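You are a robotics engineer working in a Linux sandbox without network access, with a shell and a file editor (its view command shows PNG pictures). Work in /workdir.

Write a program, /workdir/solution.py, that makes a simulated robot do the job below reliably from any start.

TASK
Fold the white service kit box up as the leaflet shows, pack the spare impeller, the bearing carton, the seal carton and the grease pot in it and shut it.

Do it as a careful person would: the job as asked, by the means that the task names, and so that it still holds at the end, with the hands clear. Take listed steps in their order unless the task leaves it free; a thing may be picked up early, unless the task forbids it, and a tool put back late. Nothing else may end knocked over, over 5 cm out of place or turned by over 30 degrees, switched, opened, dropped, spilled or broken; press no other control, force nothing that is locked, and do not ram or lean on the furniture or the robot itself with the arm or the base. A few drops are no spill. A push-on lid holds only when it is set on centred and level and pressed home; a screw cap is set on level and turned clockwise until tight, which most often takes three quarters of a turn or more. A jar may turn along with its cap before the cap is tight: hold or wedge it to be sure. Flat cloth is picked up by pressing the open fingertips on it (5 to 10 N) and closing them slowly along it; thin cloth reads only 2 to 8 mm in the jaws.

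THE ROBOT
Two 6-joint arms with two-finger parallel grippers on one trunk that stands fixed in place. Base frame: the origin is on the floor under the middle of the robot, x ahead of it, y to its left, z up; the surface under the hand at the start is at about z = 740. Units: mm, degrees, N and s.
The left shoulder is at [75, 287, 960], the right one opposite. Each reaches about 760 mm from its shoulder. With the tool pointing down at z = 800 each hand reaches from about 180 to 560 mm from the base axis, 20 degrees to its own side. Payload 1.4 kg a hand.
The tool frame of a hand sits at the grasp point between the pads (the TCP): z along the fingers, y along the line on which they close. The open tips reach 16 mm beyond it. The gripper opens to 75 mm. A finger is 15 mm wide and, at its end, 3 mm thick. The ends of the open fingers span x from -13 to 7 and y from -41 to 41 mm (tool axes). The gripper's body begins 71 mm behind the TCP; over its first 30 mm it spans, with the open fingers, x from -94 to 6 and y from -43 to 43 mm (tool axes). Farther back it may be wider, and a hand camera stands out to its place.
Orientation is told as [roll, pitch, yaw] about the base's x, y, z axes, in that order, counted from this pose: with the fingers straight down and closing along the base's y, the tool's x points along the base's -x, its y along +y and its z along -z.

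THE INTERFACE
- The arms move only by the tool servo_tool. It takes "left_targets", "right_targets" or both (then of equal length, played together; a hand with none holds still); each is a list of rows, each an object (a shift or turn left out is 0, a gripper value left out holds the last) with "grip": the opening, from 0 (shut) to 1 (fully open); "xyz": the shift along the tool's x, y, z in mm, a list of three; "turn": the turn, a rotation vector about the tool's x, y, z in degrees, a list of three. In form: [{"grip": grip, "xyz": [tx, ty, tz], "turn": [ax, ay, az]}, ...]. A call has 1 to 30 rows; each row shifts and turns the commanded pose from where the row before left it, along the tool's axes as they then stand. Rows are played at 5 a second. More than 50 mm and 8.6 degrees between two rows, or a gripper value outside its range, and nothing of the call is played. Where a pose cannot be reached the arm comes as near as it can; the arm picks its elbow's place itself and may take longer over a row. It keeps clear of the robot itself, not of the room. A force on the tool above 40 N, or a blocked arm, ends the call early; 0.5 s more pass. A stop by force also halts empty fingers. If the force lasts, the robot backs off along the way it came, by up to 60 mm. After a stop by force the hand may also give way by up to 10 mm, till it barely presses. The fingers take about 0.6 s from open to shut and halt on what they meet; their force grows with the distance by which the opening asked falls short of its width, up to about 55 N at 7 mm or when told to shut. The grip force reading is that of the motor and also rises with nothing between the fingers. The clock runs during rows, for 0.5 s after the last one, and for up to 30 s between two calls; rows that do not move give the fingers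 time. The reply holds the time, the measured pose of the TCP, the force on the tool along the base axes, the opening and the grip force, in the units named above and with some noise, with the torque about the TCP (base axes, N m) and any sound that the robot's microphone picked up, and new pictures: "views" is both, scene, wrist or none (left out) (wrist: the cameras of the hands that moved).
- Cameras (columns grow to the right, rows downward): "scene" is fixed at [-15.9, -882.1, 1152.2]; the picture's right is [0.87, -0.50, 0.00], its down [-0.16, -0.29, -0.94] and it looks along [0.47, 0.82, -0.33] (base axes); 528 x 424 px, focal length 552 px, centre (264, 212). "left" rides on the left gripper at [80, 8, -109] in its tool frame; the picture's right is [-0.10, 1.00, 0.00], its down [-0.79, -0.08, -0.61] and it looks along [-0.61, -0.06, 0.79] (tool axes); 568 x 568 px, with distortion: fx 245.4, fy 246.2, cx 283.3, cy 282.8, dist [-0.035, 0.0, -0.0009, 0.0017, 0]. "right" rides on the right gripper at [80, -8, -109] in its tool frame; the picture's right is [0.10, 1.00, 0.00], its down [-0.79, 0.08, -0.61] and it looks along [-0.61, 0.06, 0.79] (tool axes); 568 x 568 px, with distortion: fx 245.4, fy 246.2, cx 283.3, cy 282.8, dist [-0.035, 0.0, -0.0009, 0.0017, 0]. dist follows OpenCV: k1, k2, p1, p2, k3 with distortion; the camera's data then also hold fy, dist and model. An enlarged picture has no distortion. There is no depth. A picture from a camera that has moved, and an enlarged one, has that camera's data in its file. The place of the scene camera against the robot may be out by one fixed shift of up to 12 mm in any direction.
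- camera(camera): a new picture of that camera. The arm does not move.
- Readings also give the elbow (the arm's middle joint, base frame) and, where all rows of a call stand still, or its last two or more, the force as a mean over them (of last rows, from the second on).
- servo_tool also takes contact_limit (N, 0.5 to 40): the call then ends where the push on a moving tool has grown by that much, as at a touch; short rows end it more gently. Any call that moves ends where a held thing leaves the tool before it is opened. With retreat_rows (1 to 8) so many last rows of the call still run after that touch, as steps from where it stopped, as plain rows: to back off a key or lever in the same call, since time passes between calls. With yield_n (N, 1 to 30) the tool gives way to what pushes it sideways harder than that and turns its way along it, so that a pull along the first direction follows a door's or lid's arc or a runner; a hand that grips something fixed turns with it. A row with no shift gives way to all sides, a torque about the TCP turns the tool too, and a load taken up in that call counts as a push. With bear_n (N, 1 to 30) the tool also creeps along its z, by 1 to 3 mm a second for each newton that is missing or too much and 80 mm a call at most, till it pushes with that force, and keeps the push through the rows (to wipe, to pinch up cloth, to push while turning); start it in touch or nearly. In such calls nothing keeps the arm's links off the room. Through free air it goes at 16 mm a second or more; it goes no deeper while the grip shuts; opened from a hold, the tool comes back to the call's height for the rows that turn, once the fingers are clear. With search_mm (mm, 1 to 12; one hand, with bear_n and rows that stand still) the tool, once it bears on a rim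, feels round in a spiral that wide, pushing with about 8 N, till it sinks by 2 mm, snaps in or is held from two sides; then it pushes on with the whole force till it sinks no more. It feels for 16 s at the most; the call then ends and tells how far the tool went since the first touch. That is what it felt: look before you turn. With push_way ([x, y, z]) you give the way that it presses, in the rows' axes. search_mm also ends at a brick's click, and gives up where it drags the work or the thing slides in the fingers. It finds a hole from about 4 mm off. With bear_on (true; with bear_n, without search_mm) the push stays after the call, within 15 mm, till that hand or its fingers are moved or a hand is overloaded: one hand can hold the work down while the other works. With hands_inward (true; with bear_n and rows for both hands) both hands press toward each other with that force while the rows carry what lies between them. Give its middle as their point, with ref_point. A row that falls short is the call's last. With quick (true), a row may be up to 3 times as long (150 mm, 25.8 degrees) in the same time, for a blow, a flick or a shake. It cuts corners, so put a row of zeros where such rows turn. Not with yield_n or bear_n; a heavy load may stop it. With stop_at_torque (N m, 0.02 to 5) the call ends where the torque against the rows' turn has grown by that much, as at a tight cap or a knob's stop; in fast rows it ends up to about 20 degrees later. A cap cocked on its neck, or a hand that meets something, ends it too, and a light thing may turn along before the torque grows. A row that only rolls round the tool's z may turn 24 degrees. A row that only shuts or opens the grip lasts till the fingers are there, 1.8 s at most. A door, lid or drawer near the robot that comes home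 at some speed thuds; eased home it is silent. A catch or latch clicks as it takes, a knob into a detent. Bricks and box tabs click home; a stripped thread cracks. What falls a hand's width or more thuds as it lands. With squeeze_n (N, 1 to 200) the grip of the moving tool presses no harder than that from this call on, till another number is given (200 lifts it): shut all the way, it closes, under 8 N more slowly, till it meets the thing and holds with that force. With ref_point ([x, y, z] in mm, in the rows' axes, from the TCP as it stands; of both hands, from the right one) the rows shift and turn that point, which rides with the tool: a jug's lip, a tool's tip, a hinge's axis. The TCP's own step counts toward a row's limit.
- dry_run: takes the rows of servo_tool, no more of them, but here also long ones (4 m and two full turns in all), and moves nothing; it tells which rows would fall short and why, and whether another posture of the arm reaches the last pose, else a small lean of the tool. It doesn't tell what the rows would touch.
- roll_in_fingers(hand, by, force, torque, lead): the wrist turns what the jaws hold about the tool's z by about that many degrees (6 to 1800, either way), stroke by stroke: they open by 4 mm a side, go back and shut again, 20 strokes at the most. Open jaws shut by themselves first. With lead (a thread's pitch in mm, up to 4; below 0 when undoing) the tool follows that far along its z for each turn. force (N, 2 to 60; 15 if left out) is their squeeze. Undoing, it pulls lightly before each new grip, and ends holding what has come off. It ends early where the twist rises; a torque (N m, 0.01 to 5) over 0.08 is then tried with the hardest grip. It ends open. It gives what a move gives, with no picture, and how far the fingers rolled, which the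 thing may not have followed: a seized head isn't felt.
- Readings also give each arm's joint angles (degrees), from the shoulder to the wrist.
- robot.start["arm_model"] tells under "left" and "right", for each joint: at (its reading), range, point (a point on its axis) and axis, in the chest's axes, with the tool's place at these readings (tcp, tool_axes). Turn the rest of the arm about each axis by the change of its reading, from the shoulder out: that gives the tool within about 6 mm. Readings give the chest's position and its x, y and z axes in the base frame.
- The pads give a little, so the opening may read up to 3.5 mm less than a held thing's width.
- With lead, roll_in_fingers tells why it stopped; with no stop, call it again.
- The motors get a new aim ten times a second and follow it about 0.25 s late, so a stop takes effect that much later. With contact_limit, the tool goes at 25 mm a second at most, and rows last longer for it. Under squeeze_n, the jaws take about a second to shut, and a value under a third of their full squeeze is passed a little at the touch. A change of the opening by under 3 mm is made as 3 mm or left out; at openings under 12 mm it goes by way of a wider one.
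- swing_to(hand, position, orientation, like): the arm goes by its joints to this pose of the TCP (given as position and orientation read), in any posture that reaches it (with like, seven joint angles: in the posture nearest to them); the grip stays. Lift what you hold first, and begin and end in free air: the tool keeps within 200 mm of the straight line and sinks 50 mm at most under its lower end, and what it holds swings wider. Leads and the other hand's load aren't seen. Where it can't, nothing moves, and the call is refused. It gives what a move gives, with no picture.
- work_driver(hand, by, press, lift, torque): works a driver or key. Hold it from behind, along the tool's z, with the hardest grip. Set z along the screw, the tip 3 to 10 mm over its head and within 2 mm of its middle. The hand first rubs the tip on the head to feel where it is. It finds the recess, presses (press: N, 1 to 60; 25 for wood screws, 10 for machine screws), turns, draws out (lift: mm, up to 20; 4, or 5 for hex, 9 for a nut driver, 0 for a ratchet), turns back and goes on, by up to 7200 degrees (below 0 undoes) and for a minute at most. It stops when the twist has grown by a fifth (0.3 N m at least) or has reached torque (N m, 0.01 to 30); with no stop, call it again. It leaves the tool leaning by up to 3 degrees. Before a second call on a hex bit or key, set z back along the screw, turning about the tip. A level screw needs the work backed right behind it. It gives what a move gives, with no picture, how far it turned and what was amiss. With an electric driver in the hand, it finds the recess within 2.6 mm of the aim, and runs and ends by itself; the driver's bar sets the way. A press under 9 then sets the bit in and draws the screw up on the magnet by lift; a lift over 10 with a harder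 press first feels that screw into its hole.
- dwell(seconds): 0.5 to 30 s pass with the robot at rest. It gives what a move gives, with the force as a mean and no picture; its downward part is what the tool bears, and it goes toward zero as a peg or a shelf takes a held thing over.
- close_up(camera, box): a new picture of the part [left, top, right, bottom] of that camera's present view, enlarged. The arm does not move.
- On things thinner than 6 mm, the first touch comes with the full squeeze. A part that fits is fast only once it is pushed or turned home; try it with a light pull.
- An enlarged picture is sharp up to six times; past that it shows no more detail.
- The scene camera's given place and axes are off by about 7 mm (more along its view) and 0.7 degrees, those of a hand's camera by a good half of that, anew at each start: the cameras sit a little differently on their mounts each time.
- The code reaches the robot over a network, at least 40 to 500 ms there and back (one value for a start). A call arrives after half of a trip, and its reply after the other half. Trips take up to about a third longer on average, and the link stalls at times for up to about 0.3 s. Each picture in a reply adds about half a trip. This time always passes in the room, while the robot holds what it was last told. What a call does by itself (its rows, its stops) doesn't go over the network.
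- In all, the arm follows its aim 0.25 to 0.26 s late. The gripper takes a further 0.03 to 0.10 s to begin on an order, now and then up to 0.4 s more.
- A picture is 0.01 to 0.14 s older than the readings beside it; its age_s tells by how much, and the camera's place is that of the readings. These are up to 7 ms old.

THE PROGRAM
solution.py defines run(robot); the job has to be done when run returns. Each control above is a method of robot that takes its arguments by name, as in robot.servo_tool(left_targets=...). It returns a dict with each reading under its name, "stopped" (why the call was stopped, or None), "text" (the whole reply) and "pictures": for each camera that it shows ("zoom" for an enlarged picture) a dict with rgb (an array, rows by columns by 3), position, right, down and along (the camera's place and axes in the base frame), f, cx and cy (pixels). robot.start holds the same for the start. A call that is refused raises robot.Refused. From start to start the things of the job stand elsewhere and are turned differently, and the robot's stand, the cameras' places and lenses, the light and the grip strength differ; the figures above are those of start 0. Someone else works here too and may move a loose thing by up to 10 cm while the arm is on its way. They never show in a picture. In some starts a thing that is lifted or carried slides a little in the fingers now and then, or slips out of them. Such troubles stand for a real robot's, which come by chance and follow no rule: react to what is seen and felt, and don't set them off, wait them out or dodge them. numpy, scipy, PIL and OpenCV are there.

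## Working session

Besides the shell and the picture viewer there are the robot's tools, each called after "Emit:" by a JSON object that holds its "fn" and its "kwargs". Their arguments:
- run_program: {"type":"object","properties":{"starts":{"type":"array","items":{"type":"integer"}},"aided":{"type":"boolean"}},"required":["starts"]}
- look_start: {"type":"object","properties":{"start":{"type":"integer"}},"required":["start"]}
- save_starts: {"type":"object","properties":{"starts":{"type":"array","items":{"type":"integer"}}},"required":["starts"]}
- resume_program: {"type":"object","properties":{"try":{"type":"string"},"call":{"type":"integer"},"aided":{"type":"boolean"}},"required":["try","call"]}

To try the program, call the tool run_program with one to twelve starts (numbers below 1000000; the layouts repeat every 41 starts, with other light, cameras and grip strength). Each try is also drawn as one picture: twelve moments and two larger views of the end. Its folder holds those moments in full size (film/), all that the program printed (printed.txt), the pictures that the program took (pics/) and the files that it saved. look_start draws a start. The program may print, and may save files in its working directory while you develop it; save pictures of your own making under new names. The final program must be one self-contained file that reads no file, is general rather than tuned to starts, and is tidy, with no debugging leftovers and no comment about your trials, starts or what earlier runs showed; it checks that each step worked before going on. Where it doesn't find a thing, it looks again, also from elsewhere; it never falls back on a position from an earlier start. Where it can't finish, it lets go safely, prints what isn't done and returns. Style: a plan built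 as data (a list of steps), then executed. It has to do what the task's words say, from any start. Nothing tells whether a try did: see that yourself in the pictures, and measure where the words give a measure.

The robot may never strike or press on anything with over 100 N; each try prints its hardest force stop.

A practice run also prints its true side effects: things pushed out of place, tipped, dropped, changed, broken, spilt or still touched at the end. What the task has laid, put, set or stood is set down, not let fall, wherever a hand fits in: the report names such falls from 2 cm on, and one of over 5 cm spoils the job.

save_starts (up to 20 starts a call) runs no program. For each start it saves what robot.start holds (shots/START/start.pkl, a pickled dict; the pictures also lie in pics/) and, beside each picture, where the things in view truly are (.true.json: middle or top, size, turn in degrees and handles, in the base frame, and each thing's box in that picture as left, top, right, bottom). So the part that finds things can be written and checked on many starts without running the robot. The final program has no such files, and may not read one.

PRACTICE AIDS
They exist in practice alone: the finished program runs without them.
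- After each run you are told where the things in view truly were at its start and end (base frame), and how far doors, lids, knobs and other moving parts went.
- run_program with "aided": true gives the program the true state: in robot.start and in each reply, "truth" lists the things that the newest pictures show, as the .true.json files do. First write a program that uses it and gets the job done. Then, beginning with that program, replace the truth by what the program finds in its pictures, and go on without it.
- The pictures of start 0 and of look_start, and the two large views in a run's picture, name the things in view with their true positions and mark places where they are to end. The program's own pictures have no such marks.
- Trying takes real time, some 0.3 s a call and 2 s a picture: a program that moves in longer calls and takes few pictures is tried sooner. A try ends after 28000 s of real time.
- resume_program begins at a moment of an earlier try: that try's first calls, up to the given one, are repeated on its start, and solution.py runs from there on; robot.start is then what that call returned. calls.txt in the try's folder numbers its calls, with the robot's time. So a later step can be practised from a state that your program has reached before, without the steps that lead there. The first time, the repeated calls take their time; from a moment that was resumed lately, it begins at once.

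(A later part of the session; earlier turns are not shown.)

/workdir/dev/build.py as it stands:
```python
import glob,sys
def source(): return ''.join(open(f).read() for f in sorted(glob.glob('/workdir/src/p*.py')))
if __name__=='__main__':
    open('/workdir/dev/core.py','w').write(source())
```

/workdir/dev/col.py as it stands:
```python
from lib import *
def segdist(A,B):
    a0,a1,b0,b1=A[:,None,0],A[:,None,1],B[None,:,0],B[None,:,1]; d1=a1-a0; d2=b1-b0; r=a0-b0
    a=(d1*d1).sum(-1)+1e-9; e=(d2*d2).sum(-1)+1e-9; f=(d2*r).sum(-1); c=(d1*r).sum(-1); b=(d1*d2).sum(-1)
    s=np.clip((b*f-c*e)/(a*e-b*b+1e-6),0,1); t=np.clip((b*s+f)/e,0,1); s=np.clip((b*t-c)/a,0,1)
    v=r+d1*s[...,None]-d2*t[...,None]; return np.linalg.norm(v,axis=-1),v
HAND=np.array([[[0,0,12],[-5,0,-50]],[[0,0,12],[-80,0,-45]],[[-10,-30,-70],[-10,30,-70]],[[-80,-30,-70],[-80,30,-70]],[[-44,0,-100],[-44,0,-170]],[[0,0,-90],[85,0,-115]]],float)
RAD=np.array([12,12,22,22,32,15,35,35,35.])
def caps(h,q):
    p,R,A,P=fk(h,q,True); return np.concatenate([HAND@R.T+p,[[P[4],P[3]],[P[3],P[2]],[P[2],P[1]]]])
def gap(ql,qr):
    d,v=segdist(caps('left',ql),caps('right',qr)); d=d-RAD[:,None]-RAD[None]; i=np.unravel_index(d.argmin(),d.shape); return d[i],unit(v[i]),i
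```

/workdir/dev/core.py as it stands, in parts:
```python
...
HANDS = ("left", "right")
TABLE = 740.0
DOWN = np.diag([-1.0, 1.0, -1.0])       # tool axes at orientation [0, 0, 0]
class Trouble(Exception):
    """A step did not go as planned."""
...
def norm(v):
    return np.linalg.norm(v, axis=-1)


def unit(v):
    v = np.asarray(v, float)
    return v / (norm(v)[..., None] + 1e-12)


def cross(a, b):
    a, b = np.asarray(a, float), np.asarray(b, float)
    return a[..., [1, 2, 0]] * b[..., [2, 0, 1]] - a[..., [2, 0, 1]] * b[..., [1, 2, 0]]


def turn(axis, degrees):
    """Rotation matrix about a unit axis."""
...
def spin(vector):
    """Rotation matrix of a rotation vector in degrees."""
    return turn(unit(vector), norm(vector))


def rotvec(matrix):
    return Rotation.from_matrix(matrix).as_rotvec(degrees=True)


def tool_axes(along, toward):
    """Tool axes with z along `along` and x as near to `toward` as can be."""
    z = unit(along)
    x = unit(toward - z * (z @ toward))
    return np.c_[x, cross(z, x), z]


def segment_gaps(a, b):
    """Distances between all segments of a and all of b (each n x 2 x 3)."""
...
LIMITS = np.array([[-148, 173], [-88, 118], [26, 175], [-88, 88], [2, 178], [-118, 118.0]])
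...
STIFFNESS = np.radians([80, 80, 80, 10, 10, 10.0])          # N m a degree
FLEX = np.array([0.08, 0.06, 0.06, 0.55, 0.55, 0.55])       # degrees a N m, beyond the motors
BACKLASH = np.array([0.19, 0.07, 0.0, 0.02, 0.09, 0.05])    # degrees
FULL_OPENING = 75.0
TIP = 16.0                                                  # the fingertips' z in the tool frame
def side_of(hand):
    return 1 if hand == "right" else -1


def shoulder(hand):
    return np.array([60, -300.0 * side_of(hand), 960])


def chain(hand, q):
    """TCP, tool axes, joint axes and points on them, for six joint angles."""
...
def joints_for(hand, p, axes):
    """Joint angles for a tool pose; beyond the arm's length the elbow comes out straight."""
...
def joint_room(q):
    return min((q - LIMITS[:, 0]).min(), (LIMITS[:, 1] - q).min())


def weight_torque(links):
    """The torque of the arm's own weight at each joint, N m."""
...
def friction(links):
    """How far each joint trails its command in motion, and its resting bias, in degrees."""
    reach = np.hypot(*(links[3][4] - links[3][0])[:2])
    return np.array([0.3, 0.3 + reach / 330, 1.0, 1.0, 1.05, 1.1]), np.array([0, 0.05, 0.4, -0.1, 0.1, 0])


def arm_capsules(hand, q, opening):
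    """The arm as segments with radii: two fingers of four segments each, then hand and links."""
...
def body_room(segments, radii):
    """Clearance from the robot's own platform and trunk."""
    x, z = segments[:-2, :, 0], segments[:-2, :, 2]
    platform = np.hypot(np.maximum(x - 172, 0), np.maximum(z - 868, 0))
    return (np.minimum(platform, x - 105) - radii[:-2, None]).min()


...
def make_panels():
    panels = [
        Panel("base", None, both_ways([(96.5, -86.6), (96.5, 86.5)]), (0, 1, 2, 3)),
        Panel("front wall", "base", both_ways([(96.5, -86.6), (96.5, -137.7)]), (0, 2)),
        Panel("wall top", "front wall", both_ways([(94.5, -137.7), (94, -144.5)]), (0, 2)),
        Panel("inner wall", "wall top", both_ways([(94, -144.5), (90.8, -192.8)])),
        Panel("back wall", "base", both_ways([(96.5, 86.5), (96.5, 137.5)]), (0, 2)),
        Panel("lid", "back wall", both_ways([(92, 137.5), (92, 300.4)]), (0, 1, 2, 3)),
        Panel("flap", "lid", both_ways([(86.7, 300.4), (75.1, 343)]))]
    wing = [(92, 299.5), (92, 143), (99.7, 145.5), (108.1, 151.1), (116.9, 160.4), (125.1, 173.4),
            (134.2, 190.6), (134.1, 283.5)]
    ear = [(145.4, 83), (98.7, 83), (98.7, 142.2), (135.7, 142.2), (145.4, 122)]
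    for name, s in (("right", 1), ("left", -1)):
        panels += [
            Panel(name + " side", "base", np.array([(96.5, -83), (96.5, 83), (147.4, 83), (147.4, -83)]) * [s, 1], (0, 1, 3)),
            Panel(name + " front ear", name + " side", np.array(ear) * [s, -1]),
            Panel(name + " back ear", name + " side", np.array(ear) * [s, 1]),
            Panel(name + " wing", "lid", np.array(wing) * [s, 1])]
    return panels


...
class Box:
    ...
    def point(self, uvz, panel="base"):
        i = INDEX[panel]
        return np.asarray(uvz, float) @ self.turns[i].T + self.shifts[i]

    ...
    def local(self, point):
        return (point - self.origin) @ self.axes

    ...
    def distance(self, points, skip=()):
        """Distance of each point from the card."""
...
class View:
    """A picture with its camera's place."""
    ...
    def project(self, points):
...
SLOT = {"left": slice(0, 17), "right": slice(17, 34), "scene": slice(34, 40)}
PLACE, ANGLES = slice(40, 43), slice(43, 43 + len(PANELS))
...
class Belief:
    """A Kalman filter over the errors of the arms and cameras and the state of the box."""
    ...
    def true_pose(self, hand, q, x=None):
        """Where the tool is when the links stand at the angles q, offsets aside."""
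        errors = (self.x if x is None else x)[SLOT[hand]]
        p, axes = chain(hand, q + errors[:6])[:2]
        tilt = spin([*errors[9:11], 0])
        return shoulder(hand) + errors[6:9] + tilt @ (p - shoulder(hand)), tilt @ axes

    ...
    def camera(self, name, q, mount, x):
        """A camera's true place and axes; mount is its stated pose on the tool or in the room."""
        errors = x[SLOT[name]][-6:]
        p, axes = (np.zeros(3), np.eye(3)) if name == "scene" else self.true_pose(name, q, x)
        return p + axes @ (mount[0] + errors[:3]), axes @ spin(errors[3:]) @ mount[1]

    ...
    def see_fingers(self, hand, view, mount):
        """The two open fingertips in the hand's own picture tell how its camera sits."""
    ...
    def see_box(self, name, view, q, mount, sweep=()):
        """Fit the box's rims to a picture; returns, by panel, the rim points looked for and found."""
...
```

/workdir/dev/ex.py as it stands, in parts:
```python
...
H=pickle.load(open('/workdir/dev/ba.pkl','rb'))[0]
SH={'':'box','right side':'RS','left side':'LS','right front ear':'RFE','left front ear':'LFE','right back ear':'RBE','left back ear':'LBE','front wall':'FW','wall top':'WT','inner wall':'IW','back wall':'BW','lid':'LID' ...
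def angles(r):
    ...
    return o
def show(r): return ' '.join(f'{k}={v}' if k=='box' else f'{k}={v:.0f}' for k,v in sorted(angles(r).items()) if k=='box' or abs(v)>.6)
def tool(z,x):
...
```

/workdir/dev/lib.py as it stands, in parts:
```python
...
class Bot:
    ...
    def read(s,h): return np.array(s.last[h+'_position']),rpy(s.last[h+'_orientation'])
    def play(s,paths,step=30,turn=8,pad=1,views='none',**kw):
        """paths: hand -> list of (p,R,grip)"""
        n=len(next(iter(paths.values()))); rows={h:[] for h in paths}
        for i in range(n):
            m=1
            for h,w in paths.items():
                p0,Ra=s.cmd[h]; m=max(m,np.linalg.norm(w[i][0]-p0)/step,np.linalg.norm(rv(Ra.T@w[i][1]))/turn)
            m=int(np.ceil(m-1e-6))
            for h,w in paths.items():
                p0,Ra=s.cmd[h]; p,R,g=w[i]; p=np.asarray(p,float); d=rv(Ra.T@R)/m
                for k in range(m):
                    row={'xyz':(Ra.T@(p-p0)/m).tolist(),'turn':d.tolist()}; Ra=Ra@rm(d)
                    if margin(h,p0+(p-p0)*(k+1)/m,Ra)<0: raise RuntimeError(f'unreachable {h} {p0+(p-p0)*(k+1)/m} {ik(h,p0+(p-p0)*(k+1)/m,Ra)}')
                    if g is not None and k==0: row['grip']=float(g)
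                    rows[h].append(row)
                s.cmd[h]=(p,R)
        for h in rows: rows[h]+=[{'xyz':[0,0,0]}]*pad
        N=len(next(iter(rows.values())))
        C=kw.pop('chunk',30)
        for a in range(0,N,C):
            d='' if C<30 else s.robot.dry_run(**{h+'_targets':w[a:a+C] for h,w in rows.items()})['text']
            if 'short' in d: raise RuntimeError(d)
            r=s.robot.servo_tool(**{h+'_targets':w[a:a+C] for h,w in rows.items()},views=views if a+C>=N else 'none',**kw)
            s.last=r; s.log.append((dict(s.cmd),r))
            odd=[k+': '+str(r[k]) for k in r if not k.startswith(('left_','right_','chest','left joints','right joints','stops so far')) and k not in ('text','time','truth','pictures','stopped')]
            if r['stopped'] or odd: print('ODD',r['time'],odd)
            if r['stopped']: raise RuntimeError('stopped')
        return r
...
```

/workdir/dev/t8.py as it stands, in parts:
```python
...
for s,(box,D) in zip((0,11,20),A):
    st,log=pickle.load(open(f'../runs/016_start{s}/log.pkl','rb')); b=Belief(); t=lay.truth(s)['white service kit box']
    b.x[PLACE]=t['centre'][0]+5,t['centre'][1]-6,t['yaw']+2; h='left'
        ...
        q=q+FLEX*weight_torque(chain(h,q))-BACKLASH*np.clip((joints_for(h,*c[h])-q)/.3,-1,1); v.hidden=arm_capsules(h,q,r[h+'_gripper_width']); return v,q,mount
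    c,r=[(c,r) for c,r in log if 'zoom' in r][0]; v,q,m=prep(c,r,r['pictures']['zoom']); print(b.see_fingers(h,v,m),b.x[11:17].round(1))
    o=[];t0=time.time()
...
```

```bash
cd /workdir
cat > src/p3_motion.py <<'E'


# --------------------------------------------------------------------------- moving

@dataclass
class Aim:
    """A wish for one hand: its point `at` (tool frame) is at p and exerts this force and torque."""
    p: np.ndarray
    axes: np.ndarray
    opening: float
    at: np.ndarray = field(default_factory=lambda: TIP * Z)
    force: np.ndarray = field(default_factory=lambda: np.zeros(3))
    torque: np.ndarray = field(default_factory=lambda: np.zeros(3))
    clamp: bool = False     # the fingers are told to shut; `opening` is what they are expected to hold

    @property
    def tcp(self):
        return self.p - self.axes @ self.at

    def shifted(self, by):
        return replace(self, p=self.p + by)

    def toward(self, other, share):
        def mix(name):
            return getattr(self, name) + (getattr(other, name) - getattr(self, name)) * share
        axes = self.axes @ spin(rotvec(self.axes.T @ other.axes) * share)
        return Aim(mix("p"), axes, mix("opening"), mix("at"), mix("force"), mix("torque"), other.clamp)


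def other(hand):
    return HANDS[1 - HANDS.index(hand)]


class Rig:
    """The robot with what is believed about it: moves are wished in true coordinates."""

    def __init__(self, robot):
        self.robot, self.reply, self.belief = robot, robot.start, Belief()
        self.command, self.wished, self.heading, self.aim, self.grip = {}, {}, {}, {}, {}
        self.adrift = set()     # hands whose commanded pose is known only roughly
        for hand in HANDS:
            self.forget_command(hand)
            self.grip[hand] = FULL_OPENING

    @property
    def box(self):
        return self.belief.box

    # readings

    def read_pose(self, hand):
        angles = Rotation.from_euler("xyz", self.reply[hand + "_orientation"], degrees=True)
        return np.array(self.reply[hand + "_position"], float), angles.as_matrix() @ DOWN

    def opening(self, hand):
        return self.reply[hand + "_gripper_width"]

    def felt(self, hand):
        """The force with which the tool pushes on its surroundings."""
        return -np.array(self.reply[hand + "_wrist_force"], float)

    def link_angles(self, hand):
        """The joint readings corrected for flex and backlash."""
        q = joints_for(hand, *self.read_pose(hand))
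        links, lead = chain(hand, q), joints_for(hand, *self.command[hand]) - q
        band = friction(links)[0]
        load = weight_torque(links) - (lead - np.clip(lead, -band, band)) * STIFFNESS
        return q + FLEX * load - BACKLASH * np.clip(lead / 0.3, -1, 1)

    def pose(self, hand):
        return self.belief.true_pose(hand, self.link_angles(hand))

    def where(self, hand, at=None):
        p, axes = self.pose(hand)
        return p + axes @ (self.aim[hand].at if at is None else at)

    def here(self, hand):
        """An aim for the pose that the hand has now, without any force."""
        return Aim(self.where(hand), self.pose(hand)[1], self.opening(hand), self.aim[hand].at, clamp=self.aim[hand].clamp)

    def capsules(self, hand):
        return arm_capsules(hand, self.link_angles(hand) + self.belief.x[SLOT[hand]][:6], self.opening(hand))

    # pictures

    def view(self, camera, window=None, picture=None):
        """A picture with its true camera pose, the link angles and the camera's stated mount."""
        if picture is None and window is None:
            picture = self.robot.camera(camera=camera)["pictures"][camera]
        elif picture is None:
            picture = self.robot.close_up(camera=camera, box=[int(c) for c in window])["pictures"]["zoom"]
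        view = View(picture)
        view.hidden = [np.concatenate(part) for part in zip(*map(self.capsules, HANDS))]
        p, axes = (np.zeros(3), np.eye(3)) if camera == "scene" else self.read_pose(camera)
        q = None if camera == "scene" else self.link_angles(camera)
        mount = axes.T @ (view.eye - p), axes.T @ view.axes
        view.eye, view.axes = self.belief.camera(camera, q, mount, self.belief.x)
        return view, q, mount

    def look(self, camera, sweep=(), window=None):
        """Take a picture and fit the box to it."""
        view, q, mount = self.view(camera, window)
        return self.belief.see_box(camera, view, q, mount, sweep)

    def look_at_fingers(self, hand):
        view, _, mount = self.view(hand, (170, 130, 400, 360))
        return self.belief.see_fingers(hand, view, mount)

    # commands

    def forget_command(self, hand):
        """The robot has made the measured pose the commanded one."""
        self.command[hand] = self.read_pose(hand)
        self.wished[hand], self.heading[hand] = joints_for(hand, *self.command[hand]), np.zeros(6)
        clamp = hand in self.aim and self.aim[hand].clamp
        p, axes = self.pose(hand)
        self.aim[hand] = Aim(p + axes[:, 2] * TIP, axes, self.opening(hand), clamp=clamp)

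    def command_for(self, hand, aim):
        """The pose to command so that the soft, sticky joints bring the tool to the aim."""
        q = self.belief.link_angles(hand, aim.tcp, aim.axes)
        links = chain(hand, q)
        push = cross(links[2], aim.p - links[3]) @ aim.force / 1000 + links[2] @ aim.torque
        self.heading[hand] = np.clip(self.heading[hand] + (q - self.wished[hand]) / 0.15, -1, 1)
        self.wished[hand] = q
        band, bias = friction(links)
        lead = band * self.heading[hand] - bias + push / STIFFNESS
        q = q - FLEX * (weight_torque(links) - push) + BACKLASH * np.clip(lead / 0.3, -1, 1) + lead
        if joint_room(q) < -3:
            raise Trouble(f"the {hand} arm can't reach {aim.p.round()}")
        return chain(hand, np.clip(q, LIMITS[:, 0] + 0.3, LIMITS[:, 1] - 0.3))[:2]

    def move(self, paths, step=10.0, swing=4.0, rest=0, rows_per_call=30, **options):
        """Lead hands through lists of aims, with at most `step` mm and `swing` degrees to a row."""
        saved = dict(self.wished), dict(self.heading)
        poses = {hand: [] for hand in paths}
        last = dict(self.aim)
        try:
            for stage in zip(*paths.values()):
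                count = 1
                for hand, aim in zip(paths, stage):
                    before = last[hand]
                    count = max(count, norm(aim.tcp - before.tcp) / step, norm(aim.force - before.force) / 5,
                                norm(rotvec(before.axes.T @ aim.axes)) / swing, abs(aim.opening - before.opening) / 25)
                count = int(np.ceil(count - 1e-3))
                for hand, aim in zip(paths, stage):
                    between = [last[hand].toward(aim, k / count) for k in range(1, count + 1)]
                    poses[hand] += [(*self.command_for(hand, a), 0 if a.clamp else a.opening) for a in between]
                    last[hand] = aim
        except Trouble:
            self.wished, self.heading = saved
            raise
        self.aim = last
        self.play({hand: path + path[-1:] * rest for hand, path in poses.items()}, rows_per_call, **options)

    def play(self, poses, rows_per_call, **options):
        """Send commanded poses as rows, split where they lie too far apart."""
        rows = {hand: [] for hand in poses}
        for stage in zip(*poses.values()):
            steps = {hand: (p - self.command[hand][0], rotvec(self.command[hand][1].T @ axes))
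                     for hand, (p, axes, _) in zip(poses, stage)}
            count = int(max(max(norm(shift) / 49, norm(angle) / 8.5) for shift, angle in steps.values())) + 1
            for hand, (p, axes, grip) in zip(poses, stage):
                (shift, angle), now = steps[hand], self.command[hand][1]
                for _ in range(count):
                    row = {"xyz": (now.T @ shift / count).tolist(), "turn": (angle / count).tolist()}
                    if abs(grip - self.grip[hand]) > 0.05:
                        row["grip"], self.grip[hand] = float(np.clip(grip / FULL_OPENING, 0, 1)), grip
                    rows[hand].append(row)
                    now = now @ spin(angle / count)
                self.command[hand] = p, axes
        for first in range(0, len(rows[hand]), rows_per_call):
            targets = {hand + "_targets": part[first:first + rows_per_call] for hand, part in rows.items()}
            self.reply = self.robot.servo_tool(**targets, **options)
            short = "short" in self.reply["text"]
            if self.reply["stopped"] or short:
                for hand in poses if short else HANDS:
                    self.forget_command(hand)
                    self.adrift.add(hand)
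                    self.grip[hand] = -1
                raise Trouble(self.reply["stopped"] or "a move fell short")

    def go(self, hand, *aims, **options):
        self.move({hand: list(aims)}, **options)

    # travel through free air

    def room(self, hand, q, opening, others, box, floor=30):
        """How far the arm at these angles keeps from the robot, the table, the box and the leaflet."""
        segments, radii = arm_capsules(hand, q, opening)
        shares = np.linspace(0, 1, 5)[:, None, None]
        points = (segments[:, 0] + (segments[:, 1] - segments[:, 0]) * shares).reshape(-1, 3)
        sizes = np.tile(radii, 5)
        leaflet = np.maximum(0.9 * (575 + 0.45 * (points[:, 2] - TABLE) - points[:, 0]), points[:, 2] - 1020)
        return min(body_room(segments, radii),
                   (segment_gaps(segments, others[0]) - radii[:, None] - others[1]).min() - 10,
                   (points[:, 2] - sizes).min() - TABLE - floor + 20,
                   (np.maximum(leaflet, abs(points[:, 1]) - 380) - sizes).min() + 20,
                   (box.distance(points) - sizes).min(), 4 * joint_room(q) + 10)

    def route(self, hand, start, goal, opening):
        """Joint angles that lead from start to goal clear of everything."""
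        others, box = self.capsules(other(hand)), self.box
        ends = [self.room(hand, q, opening, others, box) - 2 for q in (start, goal)]

        def clear(a, b):
            for share in np.linspace(0, 1, int(abs(b - a).max() / 2.5) + 2):
                q = a + (b - a) * share
                need = min(22, *(max(room, -15) + abs(q - end).max() * 0.6 for room, end in zip(ends, (start, goal))))
                if self.room(hand, q, opening, others, box) < need:
                    return False
            return True

        def raised(q, by):
            p, axes = chain(hand, q)[:2]
            return np.clip(joints_for(hand, p + by * Z, axes), LIMITS[:, 0] + 5, LIMITS[:, 1] - 5)

        if clear(start, goal):
            return [start, goal]
        random = np.random.default_rng(0)
        for attempt in range(150):
            lift, scatter = (30, 70, 120, 180)[attempt % 4], min(attempt // 4, 6) * np.array([4, 2, 2, 4, 4, 6])
            path = [start] + [raised(q + random.normal(size=6) * scatter, lift) for q in (start, goal)] + [goal]
            if all(clear(a, b) for a, b in zip(path, path[1:])):
                return path
        raise Trouble(f"no free way for the {hand} arm")

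    def travel(self, hand, aim):
        """Go to an aim through free air."""
        offsets = self.belief.x[SLOT[hand]][:6]
        if hand in self.adrift:
            self.reply = self.robot.swing_to(hand=hand, position=self.reply[hand + "_position"],
                                             orientation=self.reply[hand + "_orientation"])
            self.adrift.discard(hand)
        start, goal = (self.belief.link_angles(hand, a.tcp, a.axes) for a in (self.aim[hand], aim))
        path = self.route(hand, start + offsets, goal + offsets, max(aim.opening, self.opening(hand)))
        aims = []
        for a, b in zip(path, path[1:]):
            count = int(abs(b - a).max() / 5) + 1
            for k in range(1, count + 1):
                p, axes = self.belief.true_pose(hand, a + (b - a) * k / count - offsets)
                aims.append(replace(aim, p=p + axes @ aim.at, axes=axes))
        self.go(hand, *aims[:-1], aims[-1].toward(aim, 1), step=45, swing=8, rest=1)
E
python3 - <<'E'
s=open('/workdir/src/p3_motion.py').read()
s=s.replace('''            self.reply = self.robot.swing_to(hand=hand, position=self.reply[hand + "_position"],
                                             orientation=self.reply[hand + "_orientation"])
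''','''            self.forget_command(hand)
            self.reply = self.robot.swing_to(hand=hand, position=self.reply[hand + "_position"],
                                             orientation=self.reply[hand + "_orientation"])
''')
open('/workdir/src/p3_motion.py','w').write(s)
E
cat > dev/dv.py <<'E'
"""development helpers: counting robot, checkpoints, truth printing, overlays"""
import sys,pickle,os; sys.path.insert(0,'/workdir/dev')
from core import *
import core
np.set_printoptions(precision=1,suppress=True,linewidth=170)
SH={'':'box','right side':'RS','left side':'LS','right front ear':'RFE','left front ear':'LFE','right back ear':'RBE','left back ear':'LBE','front wall':'FW','wall top':'WT','inner wall':'IW','back wall':'BW','lid':'LID','lid flap':'FL','right lid wing':'RW','left lid wing':'LW'}
PN={'RS':'right side','LS':'left side','RFE':'right front ear','LFE':'left front ear','RBE':'right back ear','LBE':'left back ear','FW':'front wall','WT':'wall top','IW':'inner wall','BW':'back wall','LID':'lid','FL':'flap','RW':'right wing','LW':'left wing'}
def angles(r):
    o={}
    for t in r.get('truth',[]):
        n=t['name'][22:]
        if t['name'].startswith('white') and n in SH: o[SH[n]]=t['now'] if 'now' in t else (*[int(c) for c in t['centre']],int(t['yaw']),t['tilt'])
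    return o
class Count:
    def __init__(s,robot,n=0): s._r=robot; s.n=n; s.start=robot.start; s.Refused=robot.Refused; s.last=robot.start; s.shown={}
    def __getattr__(s,k):
        f=getattr(s._r,k)
        def g(**kw):
            s.n+=1; r=f(**kw); s.last=r
            if r.get('stopped') or (k=='servo_tool' and 'short' in r['text']): print('ODD',s.n,r.get('stopped'),[l for l in r['text'].split('\n') if 'short' in l])
            snd=[l for l in r.get('text','').split('\n') if any(w in l for w in ('click','thud','crack','sound','heard'))]
            if snd: print('SOUND',s.n,snd)
            return r
        return g
def show(rig,only=None):
    a=angles(rig.robot.last); old=rig.robot.shown; o=' '.join(f'{k}={v}'.replace(' ','') if k=='box' else f'{k}={v:.0f}' for k,v in sorted(a.items()) if (v!=old.get(k) if k=='box' else abs(v-old.get(k,0))>.9))
    old.update({k:v for k,v in a.items() if k=='box' or abs(v-old.get(k,0))>.9}); return o
def rep(rig,tag,h=None):
    s=''
    if h: s=f'{rig.box.local(rig.where(h)).round()} e{(rig.box.axes.T@(rig.where(h)-rig.aim[h].p)).round()} F{(rig.box.axes.T@rig.felt(h)).round()} w{rig.opening(h):.0f}'
    print(tag,' '.join(s.replace('.','').split()),show(rig))
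def save(rig,name):
    d={k:v for k,v in rig.__dict__.items() if k!='robot'}; d['reply']={k:v for k,v in rig.reply.items() if k!='pictures'}
    pickle.dump((rig.robot.n,d),open(f'/workdir/dev/ck/{name}.pkl','wb')); print('CK',name,os.path.basename(os.getcwd()),'call',rig.robot.n,'t',rig.reply['time'])
def load(robot,name):
    n,d=pickle.load(open(f'/workdir/dev/ck/{name}.pkl','rb')); rig=Rig.__new__(Rig); rig.__dict__=d; rig.robot=Count(robot,n); return rig
def fresh(robot):
    rig=Rig(Count(robot)); t=[t for t in robot.start['truth'] if t['name']=='white service kit box'][0]; rig.belief.x[PLACE]=*t['centre'][:2],t['yaw']; return rig
def snap(rig,c=(0,0,30),half=60):
    if not hasattr(rig,'sc'): rig.sc=rig.view('scene')[0]; rig.sc.rgb=None
    u=rig.sc.project(rig.box.point(c)); x0=np.clip(u[0]-half*1.245,0,528-2.49*half); y0=np.clip(u[1]-half,0,424-2*half)
    rig.robot.close_up(camera='scene',box=[int(x0),int(y0),int(x0+2.49*half),int(y0+2*half)])
_see=Belief.see_box; NV=[0]
def see(self,name,view,q,mount,sweep=()):
    r=_see(self,name,view,q,mount,sweep); im=cv2.resize(np.clip(view.rgb[...,::-1],0,255).astype(np.uint8),None,fx=1.5,fy=1.5)
    if hasattr(view,'marks'):
        for u,g in zip(view.project(view.marks[0]),view.marks[1]): cv2.circle(im,tuple(int(c*1.5+.75) for c in u),1,(0,200,0) if g else (0,0,255),-1)
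    os.makedirs('fit',exist_ok=True); NV[0]+=1; cv2.imwrite(f'fit/{NV[0]:03d}_{name}{"" if r else "_X"}.jpg',im); return r
Belief.see_box=see
def park(rig,h): rig.travel(h,Aim(np.array([290,-400.*side_of(h),930]),turn(Z,-15*side_of(h))@DOWN,75))
def calibrate(rig,h):
    s=side_of(h); c=rig.box.point([0,30,0])
    for k,(az,tilt,roll,d) in enumerate(((0,10,0,40),(-60,25,20,-10),(60,25,-25,20),(0,40,0,30),(80,15,25,-20))):
        out=unit((c-shoulder(h))*[1,1,0]); R=turn(cross(out,Z),tilt)@turn(out,roll*s)@tool_axes(-Z,turn(Z,az*s)@-out)
        rig.travel(h,Aim(c-out*(d+30)+Z*100,R,75))
        if k==0: rig.look_at_fingers(h)
        if not rig.look(h): print('look failed',h,k)
E
cat > dev/e10.py <<'E'
import sys; sys.path.insert(0,'/workdir/dev')
from dv import *
def run(robot):
    rig=fresh(robot)
    park(rig,'left'); calibrate(rig,'right'); park(rig,'right'); calibrate(rig,'left'); print(rig.belief.x[:34],rig.box.place); save(rig,'cal0')
    h='left'; B=rig.box
    a=Aim(B.point([40,-40,30]),tool_axes([.15,-.15,-1],np.array([-1,1.,0])),0); rig.travel(h,a); rep(rig,'above',h)
    for z in (8,5,3,1,-1): rig.go(h,replace(a,p=B.point([40,-40,z]))); rep(rig,f'z{z}',h)
    a=replace(a,p=B.point([40,-40,3]),force=-8*Z); rig.go(h,a); rep(rig,'8N',h)
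    for f in (2,3,4,5,6):
        rig.go(h,replace(a,force=-8*Z+f*Y)); rep(rig,f' drag{f}',h)
    rig.go(h,replace(rig.here(h),force=-8*Z)); a=rig.aim[h]
    for F in (10,14,18,22,26):
        try: rig.go(h,replace(a,force=-F*Z),rest=8)
        except Trouble: pass
        rep(rig,f'{F}N lag {norm(rig.command[h][0]-rig.read_pose(h)[0]):.0f}',h)
        if rig.adrift: break
    rig.go(h,replace(a,force=0*Z),replace(a,force=0*Z).shifted(60*Z)); rep(rig,'up',h)
    rig.travel(h,rig.aim[h].shifted(30*Z)); rep(rig,'resync',h); print(rig.reply['text'][:100])
E
python3 dev/build.py; cp dev/e10.py solution.py
```

```text
(no output)
```

Emit:
{"fn": "run_program", "kwargs": {"starts": [0], "aided": true}}

```text
start 0: the program ran to its end; ended at 86 s after 45 calls; force stops 0; side effects: none; picture: runs/019_start0/film.png
truly, at the start (base frame, mm): white service kit box middle [428.0, 18.0, 741.0], turned -175.0 degrees; spare impeller middle [639.0, 179.0, 749.0], turned 109.0 degrees; white service kit box inside top [428.0, 16.0, 743.0], turned -175.0 degrees; bearing carton middle [424.0, 270.0, 748.0], turned -92.0 degrees; seal carton middle [508.0, -498.0, 749.0], turned -111.0 degrees; grease pot middle [302.0, -366.0, 749.0], turned -155.0 degrees; white service kit box right lid wing middle [334.0, -213.0, 741.0], turned to 0.0 degrees (shut 90.0, open 0.0); white service kit box lid middle [446.0, -201.0, 741.0], turned to 0.0 degrees (shut 90.0, open 0.0); white service kit box lid flap middle [454.0, -303.0, 741.0], turned to 0.0 degrees (shut 90.0, open 0.0); white service kit box right back ear middle [315.0, -104.0, 741.0], turned to 0.0 degrees (shut 90.0, open 0.0); white service kit box right front ear middle [297.0, 120.0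, 741.0], turned to -0.0 degrees (shut 90.0, open 0.0); white service kit box back wall middle [437.0, -94.0, 741.0], turned to -0.0 degrees (shut 90.0, open 0.0); white service kit box right side middle [306.0, 8.0, 741.0], turned to 0.0 degrees (shut 90.0, open 0.0); white service kit box left lid wing middle [557.0, -195.0, 741.0], turned to 0.0 degrees (shut 90.0, open 0.0); white service kit box front wall middle [419.0, 130.0, 741.0], turned to -0.0 degrees (shut 90.0, open 0.0); white service kit box wall top middle [416.0, 158.0, 741.0], turned to -0.0 degrees (shut 90.0, open 0.0)
truly, at the end (base frame, mm): white service kit box middle [422.0, 31.0, 741.0], turned -175.0 degrees; spare impeller middle [639.0, 179.0, 749.0], turned 109.0 degrees; white service kit box inside top [422.0, 30.0, 743.0], turned -175.0 degrees; bearing carton middle [424.0, 270.0, 748.0], turned -92.0 degrees; seal carton middle [508.0, -498.0, 749.0], turned -111.0 degrees; grease pot middle [302.0, -366.0, 749.0], turned -155.0 degrees; white service kit box front wall middle [413.0, 143.0, 742.0], turned to 0.0 degrees (shut 90.0, open 0.0); white service kit box right side middle [300.0, 21.0, 742.0], turned to 0.0 degrees (shut 90.0, open 0.0); white service kit box wall top middle [410.0, 172.0, 742.0], turned to -0.0 degrees (shut 90.0, open 0.0); white service kit box right front ear middle [291.0, 133.0, 742.0], turned to 0.0 degrees (shut 90.0, open 0.0); white service kit box inner wall middle [408.0, 200.0, 742.0], turned to -0.0 degrees (shut 90.0, open 0.0); white service kit box back wall middle [431.0, -81.0, 741.0], turned to -0.0 degrees (shut 90.0, open 0.0); white service kit box left side middle [544.0, 41.0, 742.0], turned to 0.0 degrees (shut 90.0, open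 0.0); white service kit box left front ear middle [534.0, 154.0, 742.0], turned to 0.0 degrees (shut 90.0, open 0.0); white service kit box right back ear middle [310.0, -90.0, 742.0], turned to 0.0 degrees (shut 90.0, open 0.0); white service kit box left back ear middle [553.0, -70.0, 742.0], turned to 0.1 degrees (shut 90.0, open 0.0)
truly, parts that move: white service kit box right lid wing turns from 90 (shut) to 0 (open) degrees: 0 at the start, 0 to 0 on the way, 0 at the end; white service kit box lid turns from 90 (shut) to 0 (open) degrees: 0 at the start, 0 to 0 on the way, 0 at the end; white service kit box lid flap turns from 90 (shut) to 0 (open) degrees: 0 at the start, 0 to 0 on the way, 0 at the end; white service kit box right back ear turns from 90 (shut) to 0 (open) degrees: 0 at the start, 0 to 0 on the way, 0 at the end; white service kit box right front ear turns from 90 (shut) to 0 (open) degrees: -0 at the start, -0 to -0 on the way, 0 at the end; white service kit box back wall turns from 90 (shut) to 0 (open) degrees: -0 at the start, -0 to -0 on the way, -0 at the end; white service kit box right side turns from 90 (shut) to 0 (open) degrees: 0 at the start, 0 to 0 on the way, 0 at the end; white service kit box left lid wing turns from 90 (shut) to 0 (open) degrees: 0 at the start, 0 to 0 on the way, 0 at the end
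[-0.2  0.2 -0.1 -0.6 -0.6 -2.8 -0.5 -0.1 -1.   0.5 -1.1 -2.2  1.   2.4 -0.1 -0.1  0.2 -0.7 -0.2 -0.3  0.7 -1.7  2.4  0.5 -0.  -1.5 -0.4 -0.6  7.9  0.8 -5.4  0.1 -0.3
  0. ] [ 427.6   20.5 -175.7]
CK cal0 019_start0 call 25 t 52.1
above [ 38 -41 30] e[-2 -1 0] F[-1 1 -0] w0 box=(428,18,741,-175,0)
z8 [ 40 -42 8] e[-0 -2 -0] F[-0 -1 -1] w0 
z5 [ 39 -41 5] e[-1 -1 0] F[ 0 -0 -1] w0 
z3 [ 39 -41 3] e[-1 -1 -0] F[ 0 -0 -0] w0 
z1 [ 39 -41 3] e[-1 -1 2] F[ 0 1 -4] w0 
z-1 [ 39 -41 3] e[-1 -1 4] F[-1 1 -5] w0 
8N [ 38 -41 3] e[-2 -1 -0] F[ 2 -1 -4] w0 
 drag2 [ 39 -42 3] e[-1 -2 -0] F[ 1 -2 -6] w0 
 drag3 [ 40 -45 3] e[-0 -5 -0] F[ 2 -2 -4] w0 box=(427,20,741,-175,0)
 drag4 [ 41 -50 3] e[ 1 -10 -0] F[ 2 -3 -5] w0 box=(425,23,742,-175,0)
 drag5 [ 45 -59 2] e[ 5 -19 -1] F[ 2 -3 -3] w0 box=(423,28,741,-175,0)
 drag6 [ 46 -63 2] e[ 6 -23 -1] F[ 2 -4 -7] w0 box=(422,31,741,-175,0)
10N lag 31 [ 45 -63 2] e[-1 -0 -0] F[ 1 -1 -10] w0 
14N lag 42 [ 44 -63 3] e[-1 -0 0] F[ 2 -1 -12] w0 
18N lag 52 [ 44 -63 2] e[-1 0 0] F[ 1 -1 -16] w0 
22N lag 63 [ 44 -62 3] e[-1 1 0] F[ 1 -2 -20] w0 
26N lag 72 [ 46 -63 2] e[ 0 -0 -0] F[ 2 -2 -24] w0 
up [ 44 -63 65] e[-1 -0 2] F[-1 -0 1] w0 
resync [ 44 -64 96] e[-2 -1 4] F[-0 0 1] w0 
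time: 86.0
left_position: [375.1, 80.4, 855.1]
left_orientation: [2.8, -7.7, -41.4]
left_wrist_force
```

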